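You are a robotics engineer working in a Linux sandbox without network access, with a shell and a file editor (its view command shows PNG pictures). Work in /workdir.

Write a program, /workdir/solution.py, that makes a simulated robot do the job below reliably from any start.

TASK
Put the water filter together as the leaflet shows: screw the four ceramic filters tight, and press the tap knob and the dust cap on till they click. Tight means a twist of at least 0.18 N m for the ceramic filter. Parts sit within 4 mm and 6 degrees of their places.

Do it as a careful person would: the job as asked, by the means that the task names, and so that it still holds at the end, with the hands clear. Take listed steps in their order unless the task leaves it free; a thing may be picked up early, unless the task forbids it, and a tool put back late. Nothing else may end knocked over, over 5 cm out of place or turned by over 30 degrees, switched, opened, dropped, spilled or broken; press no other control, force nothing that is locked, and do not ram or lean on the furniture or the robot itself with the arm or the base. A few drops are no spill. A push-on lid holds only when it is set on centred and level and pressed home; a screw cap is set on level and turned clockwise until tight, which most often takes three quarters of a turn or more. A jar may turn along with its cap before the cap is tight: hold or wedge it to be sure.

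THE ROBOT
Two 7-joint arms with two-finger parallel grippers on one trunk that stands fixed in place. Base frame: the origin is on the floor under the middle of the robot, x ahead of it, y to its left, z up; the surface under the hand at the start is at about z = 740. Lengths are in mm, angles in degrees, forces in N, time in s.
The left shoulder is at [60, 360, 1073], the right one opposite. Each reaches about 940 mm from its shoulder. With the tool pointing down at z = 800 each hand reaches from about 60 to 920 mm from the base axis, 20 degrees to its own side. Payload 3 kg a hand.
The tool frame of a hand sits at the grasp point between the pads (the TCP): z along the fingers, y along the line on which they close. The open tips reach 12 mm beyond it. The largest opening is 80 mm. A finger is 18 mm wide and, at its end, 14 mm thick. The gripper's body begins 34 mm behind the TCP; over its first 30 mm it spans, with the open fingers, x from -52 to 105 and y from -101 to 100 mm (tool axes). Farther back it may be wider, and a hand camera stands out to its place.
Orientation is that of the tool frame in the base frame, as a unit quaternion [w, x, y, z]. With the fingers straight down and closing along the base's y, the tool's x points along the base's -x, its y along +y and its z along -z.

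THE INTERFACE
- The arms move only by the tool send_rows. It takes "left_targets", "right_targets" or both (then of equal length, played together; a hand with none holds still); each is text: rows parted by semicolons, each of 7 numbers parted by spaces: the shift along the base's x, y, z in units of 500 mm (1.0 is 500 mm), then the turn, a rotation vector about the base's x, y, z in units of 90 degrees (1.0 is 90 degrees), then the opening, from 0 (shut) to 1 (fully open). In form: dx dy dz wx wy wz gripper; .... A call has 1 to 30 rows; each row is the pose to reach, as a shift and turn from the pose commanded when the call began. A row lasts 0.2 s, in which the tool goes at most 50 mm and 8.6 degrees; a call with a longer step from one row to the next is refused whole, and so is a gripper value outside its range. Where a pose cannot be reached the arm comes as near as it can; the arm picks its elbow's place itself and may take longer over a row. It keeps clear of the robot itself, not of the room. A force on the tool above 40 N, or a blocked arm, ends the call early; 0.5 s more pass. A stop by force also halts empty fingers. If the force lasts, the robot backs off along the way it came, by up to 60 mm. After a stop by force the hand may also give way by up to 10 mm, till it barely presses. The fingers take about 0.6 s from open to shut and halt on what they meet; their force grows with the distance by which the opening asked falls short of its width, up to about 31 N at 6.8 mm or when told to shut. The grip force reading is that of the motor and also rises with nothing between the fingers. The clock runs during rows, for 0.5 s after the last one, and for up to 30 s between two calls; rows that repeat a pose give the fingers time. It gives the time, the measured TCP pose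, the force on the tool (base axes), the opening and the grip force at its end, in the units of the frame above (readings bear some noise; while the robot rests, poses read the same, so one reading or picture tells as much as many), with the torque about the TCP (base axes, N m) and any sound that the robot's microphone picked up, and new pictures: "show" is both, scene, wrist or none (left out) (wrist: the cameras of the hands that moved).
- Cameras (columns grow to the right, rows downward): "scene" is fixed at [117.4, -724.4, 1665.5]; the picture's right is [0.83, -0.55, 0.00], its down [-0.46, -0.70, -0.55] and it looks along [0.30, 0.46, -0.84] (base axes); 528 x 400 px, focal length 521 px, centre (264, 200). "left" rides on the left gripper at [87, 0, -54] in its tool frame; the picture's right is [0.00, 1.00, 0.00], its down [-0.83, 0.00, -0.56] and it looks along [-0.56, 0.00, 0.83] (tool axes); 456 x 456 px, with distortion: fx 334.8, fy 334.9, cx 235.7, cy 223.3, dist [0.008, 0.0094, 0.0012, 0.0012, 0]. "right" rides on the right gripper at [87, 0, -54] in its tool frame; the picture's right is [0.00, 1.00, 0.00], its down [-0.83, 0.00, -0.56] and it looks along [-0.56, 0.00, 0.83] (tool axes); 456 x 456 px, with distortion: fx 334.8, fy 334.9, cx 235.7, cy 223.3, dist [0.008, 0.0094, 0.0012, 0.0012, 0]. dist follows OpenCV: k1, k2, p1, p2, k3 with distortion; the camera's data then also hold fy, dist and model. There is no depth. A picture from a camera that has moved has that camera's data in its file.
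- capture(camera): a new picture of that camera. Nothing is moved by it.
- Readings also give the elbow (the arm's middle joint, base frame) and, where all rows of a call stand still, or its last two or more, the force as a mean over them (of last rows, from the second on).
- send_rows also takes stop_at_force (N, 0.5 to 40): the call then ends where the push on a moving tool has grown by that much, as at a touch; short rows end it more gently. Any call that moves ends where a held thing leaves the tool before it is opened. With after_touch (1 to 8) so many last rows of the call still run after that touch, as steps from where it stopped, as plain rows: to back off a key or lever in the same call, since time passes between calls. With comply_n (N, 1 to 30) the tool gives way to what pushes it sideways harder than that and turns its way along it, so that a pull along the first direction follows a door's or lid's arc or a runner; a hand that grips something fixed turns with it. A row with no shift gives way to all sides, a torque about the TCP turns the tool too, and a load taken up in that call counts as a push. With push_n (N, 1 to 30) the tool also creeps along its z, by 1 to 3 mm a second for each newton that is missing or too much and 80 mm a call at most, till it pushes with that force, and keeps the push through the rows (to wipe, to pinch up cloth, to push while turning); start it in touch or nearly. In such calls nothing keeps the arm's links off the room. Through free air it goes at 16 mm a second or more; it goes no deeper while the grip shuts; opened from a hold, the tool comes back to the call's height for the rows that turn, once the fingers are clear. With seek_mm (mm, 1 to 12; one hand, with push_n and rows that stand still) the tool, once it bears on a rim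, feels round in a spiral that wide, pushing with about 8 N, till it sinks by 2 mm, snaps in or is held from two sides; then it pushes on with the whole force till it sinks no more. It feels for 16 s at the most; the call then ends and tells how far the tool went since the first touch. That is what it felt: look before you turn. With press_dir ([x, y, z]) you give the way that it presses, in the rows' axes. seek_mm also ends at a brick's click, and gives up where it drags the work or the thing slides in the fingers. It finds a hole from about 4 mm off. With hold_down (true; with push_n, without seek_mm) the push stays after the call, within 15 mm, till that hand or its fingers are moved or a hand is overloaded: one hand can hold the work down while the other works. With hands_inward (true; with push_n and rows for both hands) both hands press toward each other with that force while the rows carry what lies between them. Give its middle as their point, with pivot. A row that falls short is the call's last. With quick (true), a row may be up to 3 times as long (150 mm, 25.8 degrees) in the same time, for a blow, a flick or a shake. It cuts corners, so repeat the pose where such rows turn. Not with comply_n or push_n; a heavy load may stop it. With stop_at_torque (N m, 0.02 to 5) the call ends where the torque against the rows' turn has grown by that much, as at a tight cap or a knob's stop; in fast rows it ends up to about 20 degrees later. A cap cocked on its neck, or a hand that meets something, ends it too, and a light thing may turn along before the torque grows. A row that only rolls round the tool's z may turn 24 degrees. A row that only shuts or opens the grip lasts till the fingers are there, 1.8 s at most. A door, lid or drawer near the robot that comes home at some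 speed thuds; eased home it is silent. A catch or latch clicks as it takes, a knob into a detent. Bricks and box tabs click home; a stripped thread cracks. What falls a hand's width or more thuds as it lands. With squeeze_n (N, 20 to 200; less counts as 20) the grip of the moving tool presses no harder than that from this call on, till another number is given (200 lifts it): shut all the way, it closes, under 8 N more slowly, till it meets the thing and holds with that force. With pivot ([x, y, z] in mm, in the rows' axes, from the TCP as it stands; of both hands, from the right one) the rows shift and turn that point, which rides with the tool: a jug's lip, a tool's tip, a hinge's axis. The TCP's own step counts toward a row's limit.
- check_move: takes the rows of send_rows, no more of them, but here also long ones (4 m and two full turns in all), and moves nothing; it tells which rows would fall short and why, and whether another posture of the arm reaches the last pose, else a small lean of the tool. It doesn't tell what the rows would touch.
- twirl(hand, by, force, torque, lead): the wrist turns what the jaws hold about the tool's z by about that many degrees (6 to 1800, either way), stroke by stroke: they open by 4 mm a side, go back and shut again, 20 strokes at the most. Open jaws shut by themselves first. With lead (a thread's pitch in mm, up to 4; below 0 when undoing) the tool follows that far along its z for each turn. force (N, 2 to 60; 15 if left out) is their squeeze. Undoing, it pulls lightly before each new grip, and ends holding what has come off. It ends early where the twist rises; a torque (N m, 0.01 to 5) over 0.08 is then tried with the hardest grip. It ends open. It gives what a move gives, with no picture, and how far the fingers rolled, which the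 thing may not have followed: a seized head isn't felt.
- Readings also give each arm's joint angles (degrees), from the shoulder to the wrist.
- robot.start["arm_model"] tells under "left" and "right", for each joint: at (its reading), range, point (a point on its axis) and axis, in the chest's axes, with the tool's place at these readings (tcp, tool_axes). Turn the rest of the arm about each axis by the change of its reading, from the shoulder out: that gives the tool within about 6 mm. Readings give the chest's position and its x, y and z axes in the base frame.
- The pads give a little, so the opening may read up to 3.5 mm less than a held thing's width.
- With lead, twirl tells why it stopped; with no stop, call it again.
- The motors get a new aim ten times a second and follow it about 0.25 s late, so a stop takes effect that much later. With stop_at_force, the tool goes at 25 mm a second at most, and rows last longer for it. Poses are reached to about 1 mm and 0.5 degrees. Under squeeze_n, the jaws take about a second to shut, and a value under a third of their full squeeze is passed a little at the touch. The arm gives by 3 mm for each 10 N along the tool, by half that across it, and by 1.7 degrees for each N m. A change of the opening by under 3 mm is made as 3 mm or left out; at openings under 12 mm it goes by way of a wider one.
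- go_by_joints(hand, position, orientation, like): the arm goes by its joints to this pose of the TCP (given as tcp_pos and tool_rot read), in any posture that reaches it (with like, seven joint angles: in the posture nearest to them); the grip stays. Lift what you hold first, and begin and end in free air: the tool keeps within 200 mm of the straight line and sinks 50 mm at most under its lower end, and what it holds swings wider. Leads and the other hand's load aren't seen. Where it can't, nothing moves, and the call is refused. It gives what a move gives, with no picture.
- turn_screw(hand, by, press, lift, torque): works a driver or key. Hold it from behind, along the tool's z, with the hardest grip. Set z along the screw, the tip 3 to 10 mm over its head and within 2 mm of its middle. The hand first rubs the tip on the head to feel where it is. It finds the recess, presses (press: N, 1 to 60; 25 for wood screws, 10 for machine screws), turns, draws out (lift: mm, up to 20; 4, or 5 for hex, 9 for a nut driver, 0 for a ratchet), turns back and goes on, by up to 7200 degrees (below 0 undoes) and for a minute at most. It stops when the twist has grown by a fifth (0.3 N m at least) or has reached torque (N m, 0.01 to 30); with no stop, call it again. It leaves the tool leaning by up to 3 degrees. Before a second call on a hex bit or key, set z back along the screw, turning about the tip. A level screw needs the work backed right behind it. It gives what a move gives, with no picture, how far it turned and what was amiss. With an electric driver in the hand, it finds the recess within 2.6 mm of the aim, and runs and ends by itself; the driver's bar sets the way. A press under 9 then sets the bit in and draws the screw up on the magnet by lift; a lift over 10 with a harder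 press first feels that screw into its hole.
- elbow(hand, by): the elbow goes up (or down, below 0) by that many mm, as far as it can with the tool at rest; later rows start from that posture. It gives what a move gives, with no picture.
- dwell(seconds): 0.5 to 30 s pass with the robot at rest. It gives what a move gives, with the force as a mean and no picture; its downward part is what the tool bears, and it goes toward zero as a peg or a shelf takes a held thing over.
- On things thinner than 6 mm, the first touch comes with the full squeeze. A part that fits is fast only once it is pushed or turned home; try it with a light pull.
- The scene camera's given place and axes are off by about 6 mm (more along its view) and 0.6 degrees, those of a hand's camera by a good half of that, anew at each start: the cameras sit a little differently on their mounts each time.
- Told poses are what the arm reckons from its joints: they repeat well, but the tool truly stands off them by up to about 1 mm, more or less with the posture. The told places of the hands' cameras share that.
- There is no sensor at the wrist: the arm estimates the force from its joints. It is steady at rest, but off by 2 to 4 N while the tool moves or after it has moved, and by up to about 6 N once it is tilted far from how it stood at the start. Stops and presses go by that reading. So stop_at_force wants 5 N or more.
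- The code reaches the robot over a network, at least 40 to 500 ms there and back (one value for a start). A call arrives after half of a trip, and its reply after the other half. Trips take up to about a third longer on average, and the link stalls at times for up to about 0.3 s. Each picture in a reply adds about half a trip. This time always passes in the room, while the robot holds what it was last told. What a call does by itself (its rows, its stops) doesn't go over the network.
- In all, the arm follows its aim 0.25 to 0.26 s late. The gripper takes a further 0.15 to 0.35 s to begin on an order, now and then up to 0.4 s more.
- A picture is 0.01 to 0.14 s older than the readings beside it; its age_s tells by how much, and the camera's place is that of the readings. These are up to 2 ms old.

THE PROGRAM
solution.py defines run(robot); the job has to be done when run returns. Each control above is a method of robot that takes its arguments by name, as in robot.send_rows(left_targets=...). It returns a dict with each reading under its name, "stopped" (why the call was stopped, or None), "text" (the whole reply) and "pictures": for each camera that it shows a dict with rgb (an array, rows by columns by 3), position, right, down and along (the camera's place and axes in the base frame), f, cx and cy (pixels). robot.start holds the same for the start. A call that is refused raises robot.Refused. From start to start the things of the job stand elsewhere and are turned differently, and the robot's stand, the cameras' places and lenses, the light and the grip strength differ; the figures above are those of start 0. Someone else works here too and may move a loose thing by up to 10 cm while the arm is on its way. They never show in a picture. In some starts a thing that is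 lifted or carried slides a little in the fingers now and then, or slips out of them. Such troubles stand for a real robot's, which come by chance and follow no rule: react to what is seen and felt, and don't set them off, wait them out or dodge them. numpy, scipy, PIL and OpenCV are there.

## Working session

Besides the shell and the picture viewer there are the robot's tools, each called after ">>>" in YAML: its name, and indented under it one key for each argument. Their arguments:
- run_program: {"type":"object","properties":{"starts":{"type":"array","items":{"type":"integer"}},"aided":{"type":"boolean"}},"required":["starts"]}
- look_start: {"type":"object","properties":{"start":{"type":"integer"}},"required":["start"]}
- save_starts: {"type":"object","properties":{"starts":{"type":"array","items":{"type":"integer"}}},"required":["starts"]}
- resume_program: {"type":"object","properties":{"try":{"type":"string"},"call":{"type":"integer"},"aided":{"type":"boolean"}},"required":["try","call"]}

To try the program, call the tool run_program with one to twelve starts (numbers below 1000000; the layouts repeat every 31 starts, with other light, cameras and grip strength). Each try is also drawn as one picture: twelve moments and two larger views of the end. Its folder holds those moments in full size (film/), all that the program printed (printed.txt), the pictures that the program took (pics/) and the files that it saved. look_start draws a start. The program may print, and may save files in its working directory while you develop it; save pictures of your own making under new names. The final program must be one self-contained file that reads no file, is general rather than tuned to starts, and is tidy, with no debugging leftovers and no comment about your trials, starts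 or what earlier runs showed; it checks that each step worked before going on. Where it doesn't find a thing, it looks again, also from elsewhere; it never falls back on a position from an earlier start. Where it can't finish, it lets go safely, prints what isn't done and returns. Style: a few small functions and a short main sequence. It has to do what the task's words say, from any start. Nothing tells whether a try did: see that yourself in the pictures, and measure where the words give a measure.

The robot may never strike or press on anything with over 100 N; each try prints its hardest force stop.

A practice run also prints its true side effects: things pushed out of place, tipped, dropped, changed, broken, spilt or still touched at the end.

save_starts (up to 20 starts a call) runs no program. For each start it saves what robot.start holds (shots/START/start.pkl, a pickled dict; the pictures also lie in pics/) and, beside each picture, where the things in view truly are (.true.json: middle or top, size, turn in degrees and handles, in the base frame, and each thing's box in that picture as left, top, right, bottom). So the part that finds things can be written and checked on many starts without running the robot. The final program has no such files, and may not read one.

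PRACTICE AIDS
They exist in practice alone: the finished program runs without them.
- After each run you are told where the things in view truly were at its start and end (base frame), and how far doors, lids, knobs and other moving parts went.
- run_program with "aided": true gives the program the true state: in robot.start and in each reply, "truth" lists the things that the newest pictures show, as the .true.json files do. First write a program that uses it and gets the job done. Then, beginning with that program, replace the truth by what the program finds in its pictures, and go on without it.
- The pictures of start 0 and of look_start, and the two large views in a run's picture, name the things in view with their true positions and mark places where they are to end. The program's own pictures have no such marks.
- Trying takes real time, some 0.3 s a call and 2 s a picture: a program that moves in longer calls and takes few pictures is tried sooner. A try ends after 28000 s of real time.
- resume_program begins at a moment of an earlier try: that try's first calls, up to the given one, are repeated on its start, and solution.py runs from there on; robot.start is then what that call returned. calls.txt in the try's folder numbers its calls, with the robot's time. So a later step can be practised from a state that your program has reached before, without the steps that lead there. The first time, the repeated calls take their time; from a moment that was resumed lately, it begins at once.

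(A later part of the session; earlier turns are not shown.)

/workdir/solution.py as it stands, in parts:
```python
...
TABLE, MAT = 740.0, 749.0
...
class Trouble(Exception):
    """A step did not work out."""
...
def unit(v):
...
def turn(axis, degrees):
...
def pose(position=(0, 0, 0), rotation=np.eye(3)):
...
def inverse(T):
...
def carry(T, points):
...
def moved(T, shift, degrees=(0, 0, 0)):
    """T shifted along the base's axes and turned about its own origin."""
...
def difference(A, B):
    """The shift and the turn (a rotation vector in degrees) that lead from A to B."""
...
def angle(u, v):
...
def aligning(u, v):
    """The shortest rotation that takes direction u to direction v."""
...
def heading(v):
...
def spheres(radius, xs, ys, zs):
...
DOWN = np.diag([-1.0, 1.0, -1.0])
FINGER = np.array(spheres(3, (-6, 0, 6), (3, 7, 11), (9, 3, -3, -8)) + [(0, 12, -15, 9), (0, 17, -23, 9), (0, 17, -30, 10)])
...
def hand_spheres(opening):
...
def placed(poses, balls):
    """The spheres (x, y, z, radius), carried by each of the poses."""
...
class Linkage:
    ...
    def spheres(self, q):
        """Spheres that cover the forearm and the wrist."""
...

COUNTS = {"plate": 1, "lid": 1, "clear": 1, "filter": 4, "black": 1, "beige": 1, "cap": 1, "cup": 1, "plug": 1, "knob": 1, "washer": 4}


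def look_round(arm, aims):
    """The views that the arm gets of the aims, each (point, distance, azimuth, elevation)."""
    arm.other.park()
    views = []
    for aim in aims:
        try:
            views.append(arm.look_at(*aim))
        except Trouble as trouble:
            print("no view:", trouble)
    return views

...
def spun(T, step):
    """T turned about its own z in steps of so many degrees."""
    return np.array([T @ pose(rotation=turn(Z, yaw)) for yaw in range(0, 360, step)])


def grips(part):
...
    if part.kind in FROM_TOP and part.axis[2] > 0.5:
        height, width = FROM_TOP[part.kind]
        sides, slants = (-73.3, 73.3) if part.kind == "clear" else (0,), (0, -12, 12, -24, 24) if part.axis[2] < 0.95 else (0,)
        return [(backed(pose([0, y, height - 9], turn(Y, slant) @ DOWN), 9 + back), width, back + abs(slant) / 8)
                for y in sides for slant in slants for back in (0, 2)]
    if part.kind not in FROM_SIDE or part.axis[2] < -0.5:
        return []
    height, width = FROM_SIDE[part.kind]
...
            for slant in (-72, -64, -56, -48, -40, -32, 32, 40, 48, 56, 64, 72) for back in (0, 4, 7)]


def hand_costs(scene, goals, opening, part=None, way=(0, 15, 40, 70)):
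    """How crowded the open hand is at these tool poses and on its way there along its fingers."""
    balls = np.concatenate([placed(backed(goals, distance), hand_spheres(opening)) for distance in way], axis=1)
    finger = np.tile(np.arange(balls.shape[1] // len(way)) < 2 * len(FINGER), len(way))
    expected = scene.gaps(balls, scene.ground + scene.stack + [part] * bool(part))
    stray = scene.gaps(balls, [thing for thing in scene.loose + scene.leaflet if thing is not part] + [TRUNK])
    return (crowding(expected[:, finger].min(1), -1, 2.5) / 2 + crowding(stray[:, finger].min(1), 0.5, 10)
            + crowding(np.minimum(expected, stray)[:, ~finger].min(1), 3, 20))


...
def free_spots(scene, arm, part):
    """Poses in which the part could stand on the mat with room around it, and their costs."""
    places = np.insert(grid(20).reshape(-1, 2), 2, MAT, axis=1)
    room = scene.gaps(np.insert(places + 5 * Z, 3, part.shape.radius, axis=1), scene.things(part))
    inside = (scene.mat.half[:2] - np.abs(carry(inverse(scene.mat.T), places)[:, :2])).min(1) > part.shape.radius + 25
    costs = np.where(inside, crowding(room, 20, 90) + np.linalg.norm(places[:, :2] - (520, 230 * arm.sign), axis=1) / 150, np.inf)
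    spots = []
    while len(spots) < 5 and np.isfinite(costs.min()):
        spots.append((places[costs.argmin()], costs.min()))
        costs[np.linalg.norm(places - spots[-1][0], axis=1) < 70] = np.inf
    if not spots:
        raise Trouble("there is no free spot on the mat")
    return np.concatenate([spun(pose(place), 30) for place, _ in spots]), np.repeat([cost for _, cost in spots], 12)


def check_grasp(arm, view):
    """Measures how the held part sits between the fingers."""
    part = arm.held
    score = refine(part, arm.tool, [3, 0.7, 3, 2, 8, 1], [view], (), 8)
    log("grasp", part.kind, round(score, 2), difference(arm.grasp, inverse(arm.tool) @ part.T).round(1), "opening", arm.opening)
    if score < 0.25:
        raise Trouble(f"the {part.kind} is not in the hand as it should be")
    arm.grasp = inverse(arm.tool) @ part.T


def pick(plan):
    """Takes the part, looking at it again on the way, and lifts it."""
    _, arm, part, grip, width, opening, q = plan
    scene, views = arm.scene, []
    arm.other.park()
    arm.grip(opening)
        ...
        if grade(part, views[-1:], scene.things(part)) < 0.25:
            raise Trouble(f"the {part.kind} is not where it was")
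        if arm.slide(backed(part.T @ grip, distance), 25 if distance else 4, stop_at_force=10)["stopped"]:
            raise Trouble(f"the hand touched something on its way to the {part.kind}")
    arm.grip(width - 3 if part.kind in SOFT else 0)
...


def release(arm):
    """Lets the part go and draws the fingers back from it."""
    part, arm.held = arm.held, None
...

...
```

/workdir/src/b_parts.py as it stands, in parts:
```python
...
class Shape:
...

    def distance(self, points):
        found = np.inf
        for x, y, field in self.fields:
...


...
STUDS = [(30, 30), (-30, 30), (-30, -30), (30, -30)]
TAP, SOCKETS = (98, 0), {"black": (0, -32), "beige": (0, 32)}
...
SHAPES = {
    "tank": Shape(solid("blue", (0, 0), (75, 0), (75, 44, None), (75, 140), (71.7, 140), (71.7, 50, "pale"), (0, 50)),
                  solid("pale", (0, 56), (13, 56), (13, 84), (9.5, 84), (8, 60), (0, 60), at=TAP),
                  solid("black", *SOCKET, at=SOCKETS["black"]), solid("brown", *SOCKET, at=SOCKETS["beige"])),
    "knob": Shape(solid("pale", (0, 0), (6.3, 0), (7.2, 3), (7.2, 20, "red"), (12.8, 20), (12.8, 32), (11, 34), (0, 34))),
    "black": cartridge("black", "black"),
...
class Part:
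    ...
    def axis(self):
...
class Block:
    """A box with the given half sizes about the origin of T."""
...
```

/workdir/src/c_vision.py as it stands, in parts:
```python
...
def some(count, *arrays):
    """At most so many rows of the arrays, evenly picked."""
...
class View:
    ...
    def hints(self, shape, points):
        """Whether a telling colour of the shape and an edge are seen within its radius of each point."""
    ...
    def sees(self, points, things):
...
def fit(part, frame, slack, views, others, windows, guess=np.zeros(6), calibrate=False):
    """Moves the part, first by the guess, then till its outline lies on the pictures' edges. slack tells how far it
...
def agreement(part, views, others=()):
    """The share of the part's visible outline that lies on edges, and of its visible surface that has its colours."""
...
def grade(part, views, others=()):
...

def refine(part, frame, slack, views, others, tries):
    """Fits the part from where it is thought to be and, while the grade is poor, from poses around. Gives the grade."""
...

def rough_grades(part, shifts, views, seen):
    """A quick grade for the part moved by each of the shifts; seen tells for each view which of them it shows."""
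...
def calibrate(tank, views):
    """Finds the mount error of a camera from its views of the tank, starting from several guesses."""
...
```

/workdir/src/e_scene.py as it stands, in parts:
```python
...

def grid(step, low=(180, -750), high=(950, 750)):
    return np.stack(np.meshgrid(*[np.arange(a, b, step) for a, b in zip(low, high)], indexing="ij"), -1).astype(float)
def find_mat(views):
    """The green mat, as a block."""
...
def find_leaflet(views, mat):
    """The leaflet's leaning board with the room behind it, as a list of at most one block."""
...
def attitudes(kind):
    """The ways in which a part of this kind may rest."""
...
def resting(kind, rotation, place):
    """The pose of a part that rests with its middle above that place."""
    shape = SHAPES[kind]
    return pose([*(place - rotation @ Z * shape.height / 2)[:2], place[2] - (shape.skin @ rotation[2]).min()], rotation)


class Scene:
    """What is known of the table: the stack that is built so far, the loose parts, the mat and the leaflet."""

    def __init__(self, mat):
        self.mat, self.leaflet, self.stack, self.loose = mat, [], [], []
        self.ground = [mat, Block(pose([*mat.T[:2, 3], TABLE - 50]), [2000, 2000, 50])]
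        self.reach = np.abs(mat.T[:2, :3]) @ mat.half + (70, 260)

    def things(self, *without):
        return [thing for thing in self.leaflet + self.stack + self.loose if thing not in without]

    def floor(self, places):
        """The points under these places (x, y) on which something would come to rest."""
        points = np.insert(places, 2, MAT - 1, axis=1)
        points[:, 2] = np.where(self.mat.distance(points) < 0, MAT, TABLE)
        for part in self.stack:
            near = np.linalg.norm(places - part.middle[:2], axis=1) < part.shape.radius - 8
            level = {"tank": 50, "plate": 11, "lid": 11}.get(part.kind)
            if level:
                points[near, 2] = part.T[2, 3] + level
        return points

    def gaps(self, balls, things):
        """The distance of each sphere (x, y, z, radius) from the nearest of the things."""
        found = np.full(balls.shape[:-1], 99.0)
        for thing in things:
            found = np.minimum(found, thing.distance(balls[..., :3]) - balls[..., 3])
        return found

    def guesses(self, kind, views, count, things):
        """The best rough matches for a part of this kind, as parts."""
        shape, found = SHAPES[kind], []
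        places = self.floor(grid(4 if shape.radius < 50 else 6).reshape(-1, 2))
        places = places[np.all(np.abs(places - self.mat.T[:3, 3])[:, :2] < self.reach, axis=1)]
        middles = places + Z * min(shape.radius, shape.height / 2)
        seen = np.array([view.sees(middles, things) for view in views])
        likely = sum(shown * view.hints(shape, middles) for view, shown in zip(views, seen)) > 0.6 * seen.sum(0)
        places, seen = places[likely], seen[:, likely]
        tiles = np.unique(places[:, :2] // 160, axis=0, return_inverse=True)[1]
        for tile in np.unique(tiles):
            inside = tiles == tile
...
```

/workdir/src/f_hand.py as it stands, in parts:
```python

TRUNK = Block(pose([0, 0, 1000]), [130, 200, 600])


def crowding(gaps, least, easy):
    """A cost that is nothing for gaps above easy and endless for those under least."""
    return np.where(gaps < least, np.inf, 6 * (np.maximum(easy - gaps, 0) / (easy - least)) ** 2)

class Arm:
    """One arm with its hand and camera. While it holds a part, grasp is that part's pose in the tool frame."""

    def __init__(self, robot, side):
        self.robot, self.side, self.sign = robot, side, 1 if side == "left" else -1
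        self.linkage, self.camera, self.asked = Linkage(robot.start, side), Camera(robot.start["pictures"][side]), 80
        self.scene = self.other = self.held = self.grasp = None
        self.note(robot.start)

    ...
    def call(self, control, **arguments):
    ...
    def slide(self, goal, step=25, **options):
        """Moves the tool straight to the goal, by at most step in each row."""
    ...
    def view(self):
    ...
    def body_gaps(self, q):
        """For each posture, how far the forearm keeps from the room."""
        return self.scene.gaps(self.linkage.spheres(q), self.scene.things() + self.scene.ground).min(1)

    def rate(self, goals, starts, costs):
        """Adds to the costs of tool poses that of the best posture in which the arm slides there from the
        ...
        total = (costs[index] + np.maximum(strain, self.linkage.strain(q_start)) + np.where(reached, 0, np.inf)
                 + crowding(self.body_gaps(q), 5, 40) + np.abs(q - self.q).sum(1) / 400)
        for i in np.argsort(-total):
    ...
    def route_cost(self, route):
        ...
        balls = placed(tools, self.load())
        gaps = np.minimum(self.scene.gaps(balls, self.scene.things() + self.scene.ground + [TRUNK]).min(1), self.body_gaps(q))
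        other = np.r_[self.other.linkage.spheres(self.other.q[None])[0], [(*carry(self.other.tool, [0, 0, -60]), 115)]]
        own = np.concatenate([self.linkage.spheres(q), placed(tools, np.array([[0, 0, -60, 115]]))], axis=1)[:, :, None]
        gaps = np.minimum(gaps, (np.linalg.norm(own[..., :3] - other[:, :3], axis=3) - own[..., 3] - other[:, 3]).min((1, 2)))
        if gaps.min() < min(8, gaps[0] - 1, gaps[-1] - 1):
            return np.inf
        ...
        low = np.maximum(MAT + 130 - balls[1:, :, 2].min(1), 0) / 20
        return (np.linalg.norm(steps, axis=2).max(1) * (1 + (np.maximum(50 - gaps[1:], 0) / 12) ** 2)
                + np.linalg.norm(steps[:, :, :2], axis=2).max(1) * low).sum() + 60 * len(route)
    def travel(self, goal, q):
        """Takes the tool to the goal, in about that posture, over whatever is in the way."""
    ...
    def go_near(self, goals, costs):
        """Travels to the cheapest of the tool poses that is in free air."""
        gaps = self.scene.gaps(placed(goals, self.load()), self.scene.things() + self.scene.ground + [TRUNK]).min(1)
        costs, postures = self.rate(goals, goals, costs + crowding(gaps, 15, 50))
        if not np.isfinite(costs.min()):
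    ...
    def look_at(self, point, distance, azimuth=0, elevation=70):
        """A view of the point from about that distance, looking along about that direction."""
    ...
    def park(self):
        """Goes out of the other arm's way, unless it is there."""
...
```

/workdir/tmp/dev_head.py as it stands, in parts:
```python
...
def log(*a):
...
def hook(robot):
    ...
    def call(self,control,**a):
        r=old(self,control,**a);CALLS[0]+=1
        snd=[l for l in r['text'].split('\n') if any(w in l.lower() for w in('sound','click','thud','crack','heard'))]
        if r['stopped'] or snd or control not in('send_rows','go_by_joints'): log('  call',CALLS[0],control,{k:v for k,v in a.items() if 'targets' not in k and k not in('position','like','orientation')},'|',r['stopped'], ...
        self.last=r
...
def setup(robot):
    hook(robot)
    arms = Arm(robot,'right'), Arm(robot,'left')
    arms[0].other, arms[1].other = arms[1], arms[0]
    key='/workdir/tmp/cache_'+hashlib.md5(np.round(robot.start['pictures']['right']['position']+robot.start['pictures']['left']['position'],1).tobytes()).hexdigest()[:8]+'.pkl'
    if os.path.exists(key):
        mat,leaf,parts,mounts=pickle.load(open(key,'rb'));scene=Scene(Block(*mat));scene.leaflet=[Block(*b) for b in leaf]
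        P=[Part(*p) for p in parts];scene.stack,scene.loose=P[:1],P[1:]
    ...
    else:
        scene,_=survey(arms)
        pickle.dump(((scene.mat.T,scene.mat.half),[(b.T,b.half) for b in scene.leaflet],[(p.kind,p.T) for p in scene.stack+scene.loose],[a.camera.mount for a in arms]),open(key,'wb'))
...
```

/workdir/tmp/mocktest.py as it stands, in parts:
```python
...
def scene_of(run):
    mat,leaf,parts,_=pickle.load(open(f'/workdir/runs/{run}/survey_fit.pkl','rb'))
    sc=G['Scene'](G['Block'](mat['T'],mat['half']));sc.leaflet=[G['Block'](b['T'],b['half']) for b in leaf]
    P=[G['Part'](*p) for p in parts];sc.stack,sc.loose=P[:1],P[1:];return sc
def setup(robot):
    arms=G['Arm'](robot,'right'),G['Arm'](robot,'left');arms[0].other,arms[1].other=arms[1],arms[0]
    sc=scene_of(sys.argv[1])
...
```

```bash
cd /workdir; python3 - <<'EOF'
s=open('src/c_vision.py').read()
i=s.index('def refine(');j=s.index('def rough_grades')
s=s[:i]+'''def refine(part, views, others, frame, likely, slack, wide, tries=8):
    """Fits the part near its likely pose, and more widely round its present one in case that fits clearly
    better. Gives the grade."""
    start, results, chance = part.T, [], np.random.default_rng(0)
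    for attempt in range(2 + tries):
        part.T, room = (likely, slack) if attempt < 2 else (start, wide)
        guess = chance.normal(size=6) * room * (0.7 if attempt > 3 else 0)
        fit(part, frame, room, views, others, ((3, 2, 1.5, 1.5), (8, 5, 3, 2, 1.5))[attempt % 2], guess)
        results.append((grade(part, views, others) - 0.06 * (attempt > 1), part.T))
        best, part.T = max(results, key=lambda result: result[0])
        if attempt and (best > 0.75 or best < 0.08 and attempt > 2):
            break
    return best


'''+s[j:]
open('src/c_vision.py','w').write(s)

s=open('src/e_scene.py').read()
i=s.index('class Scene')
s=s[:i]+'''class Scene:
    """What is known of the table: the mat, the leaflet, the stack that is built so far and the loose parts."""

    def __init__(self):
        self.mat, self.stack, self.loose = Block(pose([550, 0, TABLE]), [1, 1, 1]), [], []
        self.fixtures = [Block(pose([600, 0, TABLE]), [400, 800, 200])]  # all the room that is not yet seen

    @property
    def ground(self):
        return [self.mat, Block(pose([600, 0, TABLE - 50]), [2000, 2000, 50])]

    def things(self, *without):
        return [thing for thing in self.fixtures + self.stack + self.loose if thing not in without]

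    def floor(self, places):
        """The points under these places (x, y) on which something would come to rest."""
        points = np.insert(places, 2, MAT - 1, axis=1)
        points[:, 2] = np.where(self.mat.distance(points) < 0, MAT, TABLE)
        for part in self.stack:
            if part.kind in FLOORS:
                points[np.linalg.norm(places - part.middle[:2], axis=1) < 72, 2] = part.T[2, 3] + FLOORS[part.kind]
        return points

    def guesses(self, kind, views, count):
        """The best rough matches for a part of this kind."""
        shape, found, best = SHAPES[kind], [], []
        places = self.floor(grid(4 if shape.radius < 50 else 6).reshape(-1, 2))
        places = places[np.all(np.abs(places - self.mat.T[:3, 3]) < np.abs(self.mat.T[:3, :3]) @ self.mat.half + (110, 260, 999), axis=1)]
        middles = places + Z * min(shape.radius, shape.height / 2)
        seen = np.array([view.sees(middles, self.things()) for view in views])
        likely = sum(shown * view.hints(shape, middles) for view, shown in zip(views, seen)) > 0.6 * seen.sum(0)
        places, seen = places[likely], seen[:, likely]
        tiles = np.unique(places // (160, 160, 40), axis=0, return_inverse=True)[1]
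        for tile in np.unique(tiles):
            inside = tiles == tile
            middle = places[inside].mean(0)
            useful = np.argsort(-seen[:, inside].mean(1) * [1 + unit(view.eye - middle)[2] for view in views])[:4]
            for rotation in attitudes(kind):
                grades = rough_grades(Part(kind, resting(kind, rotation, middle)), places[inside] - middle,
                                      [views[i] for i in useful], seen[useful][:, inside])
                found += [(grades[i], places[inside][i], rotation) for i in np.argsort(-grades)[:12] if grades[i] > 0.07]
        for _, place, rotation in sorted(found, key=lambda guess: -guess[0]):
            part = Part(kind, resting(kind, rotation, place))
            if len(best) < count and all(np.linalg.norm(part.middle - other.middle) > 25 or part.axis @ other.axis < 0 for other in best):
                best.append(part)
        return best

    def settle(self, part, views):
        """Fits a roughly known part to the views, most likely lying or standing flat. Gives its grade."""
        floor = self.floor(np.r_[[part.middle], part.middle + 1.2 * (carry(part.T, part.shape.skin) - part.middle)][:, :2])
        level = np.sign(part.axis[2]) * Z if abs(part.axis[2]) > 0.7 else unit(part.axis * [1, 1, 0])
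        flat = resting(part.kind, aligning(part.axis, level) @ part.T[:3, :3], floor[0])
        uneven, slope = np.ptp(floor[:, 2]) > 0, 7 if max(part.shape.radius, part.shape.height) > 50 else 22
        return refine(part, views, self.things(part), pose(part.middle), flat, [4, 4, 0.4, 0.1, 0.1, 8], [4, 4, 4, slope, slope, 8], 10 if uneven else 3)

    def showing(self, part, views):
        """The nearest of the views that show most of the part."""
        points = some(30, carry(part.T, part.shape.skin + 2 * part.shape.normals))[0]
        shown = [view for view in views if view.sees(points, self.things(part)).mean() > 0.6]
        return sorted(shown, key=lambda view: np.linalg.norm(view.eye - part.middle))[:4]

    def search(self, kind, views, count):
        """Up to so many parts of this kind that the views show and that are not yet known, the best first."""
        graded, found = [], []
        for part in self.guesses(kind, views, 2 * count + 3):
            if near := self.showing(part, views):
                graded.append((self.settle(part, near), part))
        self.log = sorted(graded, key=lambda entry: -entry[0])
        for score, part in sorted(graded, key=lambda entry: -entry[0]):
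            skin = carry(part.T, part.shape.skin)
            if score > (0.2 if kind == "tank" else 0.33) and all((thing.distance(skin) < -2).mean() < 0.05 for thing in self.things() + found):
                found.append(part)
        return found[:count]

    def update(self, views, held=()):
        """Forgets the loose parts that the views don't bear out, and looks in them for all that are missing."""
        for part in self.loose[:]:
            if (near := self.showing(part, views)) and self.settle(part, near) < 0.35:
                self.loose.remove(part)
        for kind, count in COUNTS.items():
            if missing := count - sum(part.kind == kind for part in (*self.stack, *self.loose, *held)):
                self.loose += self.search(kind, views, missing)
'''
s=s.replace('''def grid(''','''COUNTS = {"plate": 1, "lid": 1, "clear": 1, "filter": 4, "black": 1, "beige": 1, "cap": 1, "cup": 1, "plug": 1, "knob": 1, "washer": 4}
FLOORS = {"tank": 50, "plate": 11, "lid": 11}


def gaps(balls, things):
    """The distance of each sphere (x, y, z, radius) from the nearest of the things."""
    found = np.full(balls.shape[:-1], 99.0)
    for thing in things:
        found = np.minimum(found, thing.distance(balls[..., :3]) - balls[..., 3])
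    return found


def grid(''',1)
s=s.replace("place[2] - (shape.skin @ rotation[2]).min()]","place[2] - shape.lowest(rotation)]")
open('src/e_scene.py','w').write(s)

s=open('src/b_parts.py').read()
s=s.replace('''    def distance(self, points):
        found = np.inf''','''    def lowest(self, rotation):
        """The height of the lowest point when the shape is turned so about its origin."""
        return (self.rings[:, [0, 1, 3]] @ rotation[2] - self.rings[:, 2] * np.hypot(*rotation[2, :2])).min()

    def distance(self, points):
        found = np.inf''')
open('src/b_parts.py','w').write(s)

s=open('src/f_hand.py').read()
s=s.replace("TRUNK = Block(pose([0, 0, 1000]), [130, 200, 600])","TRUNK = Block(pose([0, 0, 900]), [105, 180, 420])")
s=s.replace("self.scene.gaps(self.linkage.spheres(q), self.scene.things() + self.scene.ground)","gaps(self.linkage.spheres(q), self.scene.things() + self.scene.ground + [TRUNK])")
s=s.replace("        gaps = np.minimum(self.scene.gaps(balls,","        room = np.minimum(gaps(balls,").replace("gaps = np.minimum(gaps, (np","room = np.minimum(room, (np").replace("if gaps.min() < min(8, gaps[0] - 1, gaps[-1] - 1)","if room.min() < min(8, room[0] - 1, room[-1] - 1)").replace("50 - gaps[1:]","50 - room[1:]")
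s=s.replace("        gaps = self.scene.gaps(placed(goals","        room = gaps(placed(goals").replace("crowding(gaps, 15, 50)","crowding(room, 15, 50)")
s=s.replace('''def crowding(gaps, least, easy):
    """A cost that is nothing for gaps above easy and endless for those under least."""
    return np.where(gaps < least, np.inf, 6 * (np.maximum(easy - gaps, 0)''','''def crowding(room, least, easy):
    """A cost that is nothing for more room than easy and endless for less than least."""
    return np.where(room < least, np.inf, 6 * (np.maximum(easy - room, 0)''')
s=s.replace('''    def __init__(self, robot, side):
        self.robot, self.side, self.sign = robot, side, 1 if side == "left" else -1''','''    def __init__(self, robot, side, scene):
        self.robot, self.side, self.scene, self.sign = robot, side, scene, 1 if side == "left" else -1''').replace("self.scene = self.other = self.held = self.grasp = None","self.other = self.held = self.grasp = None\n        self.mishaps, self.chance = 0, np.random.default_rng(0)")
s=s.replace("np.abs(q - self.q).sum(1) / 400)","np.abs(q - self.q).sum(1) / 400 + self.mishaps * (1 + 2 * self.chance.random(len(q))))")
open('src/f_hand.py','w').write(s)
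EOF
cat > src/g_survey.py <<'EOF'

# ---------------------------------------------------------------- finding things

def look_round(arm, aims):
    """The views that the arm gets of the aims, each (point, distance, azimuth, elevation)."""
    arm.other.park()
    views = []
    for aim in aims:
        try:
            views.append(arm.look_at(*aim))
        except Trouble as trouble:
            print("One view is left out:", trouble)
    return views


def sweep(arms, aside=0):
    """Views of the whole mat and its surroundings, turned aside by so many degrees."""
    middle, views = arms[0].scene.mat.T[:3, 3], []
    for arm in arms:
        views += look_round(arm, [(middle + (x, y * arm.sign, 0), 400, azimuth * arm.sign + aside, elevation) for x, y, azimuth, elevation in
                                  ((0, 460, 0, 80), (110, 400, 10, 55), (-20, 270, 0, 85), (110, 220, -15, 55), (0, 50, 0, 80))])
    return views


def find_tank(arms, views):
    """Finds the tank and calibrates both cameras on it. Gives the views taken for that."""
    scene, close = arms[0].scene, []
    scene.stack = []
    scene.stack = scene.search("tank", views, 1)
    if not scene.stack:
        raise Trouble("the tank was not found")
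    tank = scene.stack[0]
    tank.T = pose([*tank.T[:2, 3], MAT], turn(Z, heading(tank.T[:, 0])))
    for arm in arms:
        taken = look_round(arm, [(tank.middle + 20 * Z, 250, azimuth - 35 * arm.sign, elevation)
                                 for azimuth, elevation in ((-80, 66), (0, 50), (80, 66), (0, 85))])
        if len(taken) < 3 or calibrate(tank, taken) < 0.5:
            raise Trouble(f"the {arm.side} camera could not be calibrated on the tank")
        log("calibration", arm.side, agreement(tank, taken)[0], difference(pose(), arm.camera.mount).round(2))
        close += taken
    return close


def survey(arms):
    """Finds the mat, the leaflet, the tank and the loose parts."""
    scene = arms[0].scene
    views = [view for arm in arms for view in look_round(arm, [([540, 260 * arm.sign, MAT], 540, 0, 75)])]
    scene.mat = find_mat(views)
    views += sweep(arms[::-1])
    scene.fixtures = find_leaflet(views, scene.mat)
    views += find_tank(arms, views)
    scene.mat = find_mat(views)
    scene.fixtures = find_leaflet(views, scene.mat) or scene.fixtures
    scene.update(views)
EOF
cat > src/h_moves.py <<'EOF'

# ---------------------------------------------------------------- planning a pick and a put

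# The height on a part's axis at which the fingers take it, and its width there.
FROM_TOP = {"black": (73, 18), "beige": (73, 18), "plate": (31, 13.8), "washer": (13.5, 29.8), "filter": (73, 25.6),
            "clear": (86, 3.1), "lid": (24.8, 54), "cup": (27, 54), "plug": (36.5, 33), "cap": (14.5, 54)}
FROM_SIDE = {"knob": (28, 25.6), "filter": (38, 37.4), "black": (38, 39.8), "beige": (38, 39.8), "plug": (22, 33)}
Plan = collections.namedtuple("Plan", "cost arm part way grip width opening look q")


def backed(T, distance):
    return T @ pose([0, 0, -distance])


def spun(T, step):
    """T turned about its own z in steps of so many degrees."""
    return np.array([T @ pose(rotation=turn(Z, yaw)) for yaw in range(0, 360, step)])


def grips(part):
    """Ways to hold the part, each as (the tool's pose in the part's frame, the width between the fingers, a cost)."""
    if part.kind in FROM_TOP and part.axis[2] > 0.6:
        height, width = FROM_TOP[part.kind]
        sides, slants = (-73.3, 73.3) if part.kind == "clear" else (0,), (0, -12, 12, -24, 24) if part.axis[2] < 0.95 else (0,)
        return [(backed(pose([0, y, height - 9], turn(Y, slant) @ DOWN), 9 + back), width, back + abs(slant) / 8)
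                for y in sides for slant in slants for back in (0, 2)]
    if part.kind in FROM_SIDE and part.axis[2] > -0.6:
        height, width = FROM_SIDE[part.kind]
        return [(backed(pose([0, 0, height], turn(Y, slant) @ DOWN), back), width, back / 4)
                for slant in (-72, -64, -56, -48, -40, -32, 32, 40, 48, 56, 64, 72) for back in (0, 4, 7)]
    return []


def hand_costs(scene, goals, opening, part=None, way=(0, 15, 40, 70)):
    """How crowded the open hand is at these tool poses and on its way there along its fingers."""
    balls = np.concatenate([placed(backed(goals, distance), hand_spheres(opening)) for distance in way], axis=1)
    finger = np.tile(np.arange(balls.shape[1] // len(way)) < 2 * len(FINGER), len(way))
    sure = gaps(balls, scene.ground + scene.stack + [part] * bool(part))
    unsure = gaps(balls, [thing for thing in scene.loose + scene.fixtures if thing is not part] + [TRUNK])
    return (crowding(sure[:, finger].min(1), -1, 2.5) / 2 + crowding(unsure[:, finger].min(1), 0.5, 10)
            + crowding(np.minimum(sure, unsure)[:, ~finger].min(1), 3, 20))


def pick_plans(arm, part):
    """For each way to hold the part, the best plan for this arm to take it; the cheapest first."""
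    plans, best = [], {}
    turns = spun(pose(rotation=turn(Z, heading(part.T[2, :2]))), 15 if part.axis[2] > 0.6 else 180)
    for way, (grip, width, cost) in enumerate(grips(part)):
        goals, openings = part.T @ turns @ grip, np.minimum(width + np.array([22, 14, 8]), 80)
        costs = np.array([hand_costs(arm.scene, goals, opening, part) + extra for opening, extra in zip(openings, (0, 0.5, 2.5))])
        costs += cost + 5 * goals[:, 2, 1] ** 2
        plans += [Plan(total + extra, arm, part, way, tool, width, opening, look, None) for look, extra in ((90, 0), (45, 3))
                  for total, tool, opening in zip(costs.min(0), turns @ grip, openings[costs.argmin(0)]) if np.isfinite(total)]
    if plans:
        costs, postures = arm.rate(np.array([part.T @ plan.grip for plan in plans]), np.array([backed(part.T @ plan.grip, plan.look) for plan in plans]),
                                   np.array([plan.cost for plan in plans]))
        for i in np.argsort(costs)[:np.isfinite(costs).sum()]:
            best.setdefault(plans[i].way, plans[i]._replace(cost=costs[i], q=postures[i]))
    return list(best.values())


def put_plan(arm, grip, width, targets, costs, hover):
    """For a part held like this, the cost of the best of the targets, that target, and the posture for hovering over it."""
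    goals = targets @ grip
    costs = costs + np.maximum(hand_costs(arm.scene, goals, width + 9), hand_costs(arm.scene, pose(hover / 2 * Z) @ goals, width, way=(0,)))
    costs, postures = arm.rate(goals, pose(hover * Z) @ goals, costs)
    return costs.min(), targets[costs.argmin()], postures[costs.argmin()]


def free_spots(arm, part):
    """Poses in which the part could be set down on the mat with room around it, their costs, and the height to hover at."""
    scene, places, spots = arm.scene, np.insert(grid(20).reshape(-1, 2), 2, MAT, axis=1), []
    room = gaps(np.insert(places + 5 * Z, 3, part.shape.radius, axis=1), scene.things(part))
    inside = (scene.mat.half[:2] - np.abs(carry(inverse(scene.mat.T), places)[:, :2])).min(1) > part.shape.radius + 25
    costs = np.where(inside, crowding(room, 15, 90) + np.linalg.norm(places[:, :2] - (520, 230 * arm.sign), axis=1) / 150, np.inf)
    while len(spots) < 5 and np.isfinite(costs.min()):
        spots.append((places[costs.argmin()], costs.min()))
        costs[np.linalg.norm(places - spots[-1][0], axis=1) < 70] = np.inf
    if not spots:
        raise Trouble("there is no free spot on the mat")
    return np.concatenate([spun(pose(place), 30) for place, _ in spots]), np.repeat([cost for _, cost in spots], 12), 50


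def choose(arms, parts, targets):
    """The best plan to pick one of the parts so that it can be put at one of targets(arm, part), with its cost."""
    best = np.inf, None
    for part, arm in sorted(itertools.product(parts, arms), key=lambda pair: 200 * pair[1].mishaps - pair[1].sign * pair[0].middle[1]):
        usable = 0
        for plan in pick_plans(arm, part):
            if usable < 4 and plan.cost < best[0]:
                cost = plan.cost + put_plan(arm, plan.grip, plan.width, *targets(arm, part))[0]
                usable, best = usable + np.isfinite(cost), min(best, (cost, plan), key=lambda option: option[0])
        if best[0] < 7:
            break
    return best


# ---------------------------------------------------------------- picking and putting

def check_grasp(arm, view):
    """Measures how the held part sits between the fingers."""
    part = arm.held
    score = refine(part, [view], arm.scene.things(), arm.tool, part.T, [1.5, 0.5, 0.5, 0.3, 0.3, 0.3], [4, 0.7, 5, 2, 12, 1])
    log("grasp", part.kind, score, difference(arm.grasp, inverse(arm.tool) @ part.T).round(1), "opening", arm.opening)
    if score < 0.25:
        raise Trouble(f"the {part.kind} is not in the hand as it should be")
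    arm.grasp = inverse(arm.tool) @ part.T


def pick(plan):
    """Takes the part, looking at it again on the way, and lifts it."""
    arm, part, views = plan.arm, plan.part, []
    arm.other.park()
    arm.grip(plan.opening)
    arm.travel(backed(part.T @ plan.grip, plan.look), plan.q)
    for distance, step in ((30, 25), (0, 4)):
        views.append(arm.view())
        before = part.T
        score = arm.scene.settle(part, views)
        log("look", part.kind, score, grade(part, views[-1:], arm.scene.things(part)), difference(before, part.T).round(1))
        if grade(part, views[-1:], arm.scene.things(part)) < 0.35:
            raise Trouble(f"the {part.kind} is not where it was")
        if arm.slide(backed(part.T @ plan.grip, distance), step, stop_at_force=10)["stopped"]:
            raise Trouble(f"the hand touched something on its way to the {part.kind}")
    arm.grip(plan.width - 3 if part.kind in ("washer", "plug") else 0)
    log("gripped", arm.opening, plan.width)
    arm.scene.loose.remove(part)
    arm.held, arm.grasp = part, inverse(plan.grip)
    arm.slide(moved(arm.tool, 45 * Z), 10)
    check_grasp(arm, arm.view())


def release(arm):
    """Lets the part go and draws the fingers back from it."""
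    part, arm.held = arm.held, None
    arm.grip(arm.opening + 10)
    arm.slide(backed(arm.tool, 45), 10)
    return part
EOF
python3 - <<'EOF'
s=open('/workdir/tmp/dev_head.py').read()
s=s.replace("    arms = Arm(robot,'right'), Arm(robot,'left')\n","    scene=Scene();arms = Arm(robot,'right',scene), Arm(robot,'left',scene)\n").replace("scene=Scene(Block(*mat));scene.leaflet=","scene.mat=Block(*mat);scene.fixtures=").replace("scene,_=survey(arms)","survey(arms)").replace("scene.leaflet","scene.fixtures")
s=s.replace("any(w in l.lower() for w in('sound','click','thud','crack','heard'))","l.startswith('heard')").replace("'|',r['stopped'],","'|',(r['stopped'] or '')[:75],")
open('/workdir/tmp/dev_head.py','w').write(s)
s=open('/workdir/tmp/mocktest.py').read()
s=s.replace("sc=G['Scene'](G['Block'](mat['T'],mat['half']));sc.leaflet=","sc=G['Scene']();sc.mat=G['Block'](mat['T'],mat['half']);sc.fixtures=").replace("    arms=G['Arm'](robot,'right'),G['Arm'](robot,'left');","    arms=G['Arm'](robot,'right',None),G['Arm'](robot,'left',None);")
open('/workdir/tmp/mocktest.py','w').write(s)
EOF
cat > tmp/exp1.py <<'EOF'

SEATS = {"knob": ("tank", (*TAP, 64), 45, 26), "beige": ("tank", (0,32,50), 110, 26), "black": ("tank", (0,-32,50), 110, 26), "plate": ("tank",(0,0,133),45,14),
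  "washer":("plate",(30,30,11),55,27),"filter":("plate",(30,30,19),85,20),"clear":("plate",(0,0,11),110,18),"lid":("clear",(0,0,91),45,14),"cup":("lid",(0,0,13),45,20),"plug":("cup",(0,0,4),50,29),"cap":("cup",(0,0,27),45,20)}
def lookat(arm,anchor,views):
    scene=arm.scene;before=anchor.T
    s=refine(anchor,views,scene.things(anchor)+[arm.held]*bool(arm.held),anchor.T,anchor.T,[2,2,.01,.01,.01,1.5],None,0)
    log('anchor',anchor.kind,s,difference(before,anchor.T).round(1))
    if s<0.35: anchor.T=before
def carry_to(arm,anchor,offset,height,entry):
    scene=arm.scene;part=arm.held
    tg=spun(anchor.T@pose(offset),90 if part.kind=='plate' else 15)
    c,t,q=put_plan(arm,inverse(arm.grasp),arm.opening,tg,0,height)
    local=inverse(anchor.T)@t
    goal=lambda h:pose(h*Z)@anchor.T@local@inverse(arm.grasp)
    arm.travel(goal(height),q);views=[]
    for h in (entry,entry):
        views.append(arm.view());check_grasp(arm,views[-1])
        if part.kind not in('plate','lid'): lookat(arm,anchor,views[-1:])
        arm.slide(goal(h),10,stop_at_force=10)
    return goal
def truth(kind,near):
    T=[t for t in TRUTH if kind in t['name'].replace('ceramic filter','ceramic').replace('filter ','') or (kind=='filter' and 'ceramic' in t['name'])]
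    if T: t=min(T,key=lambda t:np.linalg.norm(np.array(t['centre'])-near));return t['centre'],t['tilt'],t['yaw']
def down(arm,goal,force,deeper=1.5):
    r=arm.slide(goal(-deeper),2,stop_at_force=force)
    log('down',difference(goal(0),arm.tool).round(1),r[arm.side+'_contact_force'])
    return r
def verify(arm,part,seat):
    scene=arm.scene;v=[arm.view()];arm.slide(backed(arm.tool,45));v.append(arm.view())
    s=refine(part,v,scene.things(part),pose(part.middle),seat,[1.5,1.5,.3,.1,.1,2],[3,3,6,8,8,3],8)
    log('verify',part.kind,s,(part.T[:3,3]-seat[:3,3]).round(1),round(angle(part.axis,Z),1),part.middle.round(1),truth(part.kind,part.middle))
def show(r): log([l for l in r['text'].split('\n') if not l.startswith(('left','right_','chest','time'))],r['right_torque'],r['right_opening'])
def step(arms,kind,offset=None,mode=0):
    scene=arms[0].scene;name,off,height,entry=SEATS[kind];offset=offset or off
    anchor=[p for p in scene.stack if p.kind==name][0];parts=lambda:[p for p in scene.loose if p.kind==kind]
    if kind!='knob' and mode<2 and not any(p.axis[2]>.5 for p in parts()):
        c,plan=choose(arms,parts(),free_spots);arm=plan.arm;log('plan',kind,c,plan.cost,arm.side,angle(plan.grip[:3,2],-Z),plan.q.round())
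        pick(plan)
        c,t,q=put_plan(arm,inverse(arm.grasp),arm.opening,*free_spots(arm,arm.held));log('stand',c,t[:3,3],q.round())
        goal=lambda h:pose(h*Z)@t@inverse(arm.grasp)
        arm.travel(goal(50),q);check_grasp(arm,arm.view());arm.slide(goal(10),10);down(arm,goal,6)
        part=release(arm);scene.loose.insert(0,part);verify(arm,part,t)
    tg=lambda arm,part:(spun(anchor.T@pose(offset),90 if kind=='plate' else 15),0,height)
    c,plan=choose(arms,[p for p in parts() if p.axis[2]>.5] or parts(),tg);arm=plan.arm;log('plan',kind,c,plan.cost,arm.side,angle(plan.grip[:3,2],-Z),plan.q.round())
    if kind in('plate','lid'):
        c,t,q=put_plan(arm,plan.grip,plan.width,*tg(0,0))
        arm.other.park();arm.grip(80);arm.travel(pose(height*Z)@t@plan.grip,q);v=[arm.view()];arm.slide(backed(arm.tool,50));v.append(arm.view());lookat(arm,anchor,v)
    pick(plan)
    goal=carry_to(arm,anchor,offset,height,entry)
    r=down(arm,goal,10)
    if kind in('knob','cap'): r=down(arm,goal,30,8)
    seat=goal(0)@arm.grasp
    if kind=='filter':
        if mode:
            part=release(arm);scene.stack.append(part);verify(arm,part,seat);scene.stack.remove(part)
            G=spun(part.T,30)@pose([0,0,73],DOWN);G[:,:2,3]=seat[:2,3];c,q=arm.rate(G,backed(G,45),hand_costs(scene,G,40,part));g=G[c.argmin()]
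            scene.stack.append(part);arm.grip(40);arm.travel(backed(g,45),q[c.argmin()]);arm.slide(g,4,stop_at_force=10);scene.stack.remove(part);arm.held=part;arm.grasp=inverse(arm.tool)@part.T
        for i in range(3):
            r=arm.call('twirl',hand=arm.side,by=(360,720,720)[mode],force=15,torque=0.3,lead=(3,2,4)[mode]);show(r);arm.asked=arm.opening;arm.view();log(truth(kind,arm.held.middle))
        arm.held.T=seat
    part=release(arm);scene.stack.append(part);verify(arm,part,seat)
def run(robot):
    arms,scene=setup(robot)
    for k in('knob','beige','black','plate'): step(arms,k)
    for s in STUDS: step(arms,'washer',(*s,11))
    for s,m in zip(sorted(STUDS,key=lambda s:-carry(scene.stack[4].T,[*s,0])@[1,1.2,0]),(0,1,2,2)): step(arms,'filter',(*s,19),m)
    for k in('clear','lid','cup','plug','cap'): step(arms,k)
EOF
rm tmp/cache_*; cat src/[a-h]_*.py tmp/dev_head.py tmp/exp1.py > solution.py
export OMP_NUM_THREADS=1 OPENBLAS_NUM_THREADS=1; time python3 tmp/mocktest.py 009_start34 2>&1 | tail -4; grep -E "plan (wash|filt)|stand" /tmp/mk/log.txt | sed 's/  */ /g'
```

```text
355 calls
 9 plan washer 3.04 1.97 right 0.0 [ -1. 16. -15. 138. 10. 28. 42.]
 12 plan washer 2.71 2.2 right 0.0 [ 0. 9. -8. 147. 8. 23. 6.]
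 16 plan washer 2.88 2.08 right 0.0 [ -7. 20. 6. 129. -4. 32. -81.]
 18 plan washer 13.6 12.39 right 24.0 [ -40. -3. 14. 163. -135. -9. -69.]
 23 plan filter 7.09 4.39 right 64.0 [ -15. 43. 31. 93. -29. 78. -185.]
 24 stand 2.98 [ 560. -150. 749.] [ -9. 39. 16. 109. 48. 75. 35.]
 26 plan filter 1.8 0.91 right 0.0 [ 16. 13. 7. 129. -2. 39. -16.]
 30 plan filter 12.8 10.05 right 64.0 [ 6. 25. 3. 116. 4. 64. -171.]
 31 stand 2.98 [ 580. -230. 749.] [-10. 31. 7. 123. 73. 66. 30.]
 33 plan filter 1.53 0.8 right 0.0 [ 12. 12. 2. 130. -1. 39. -4.]
 35 plan filter 4.31 2.53 right 72.0 [ 8. 11. -0. 139. -18. 44. -32.]
 38 plan filter 4.76 2.8 right 72.0 [ 25. 8. -2. 143. -20. 42. -34.]
real	0m52.714s
user	0m52.440s
sys	0m0.133s
```

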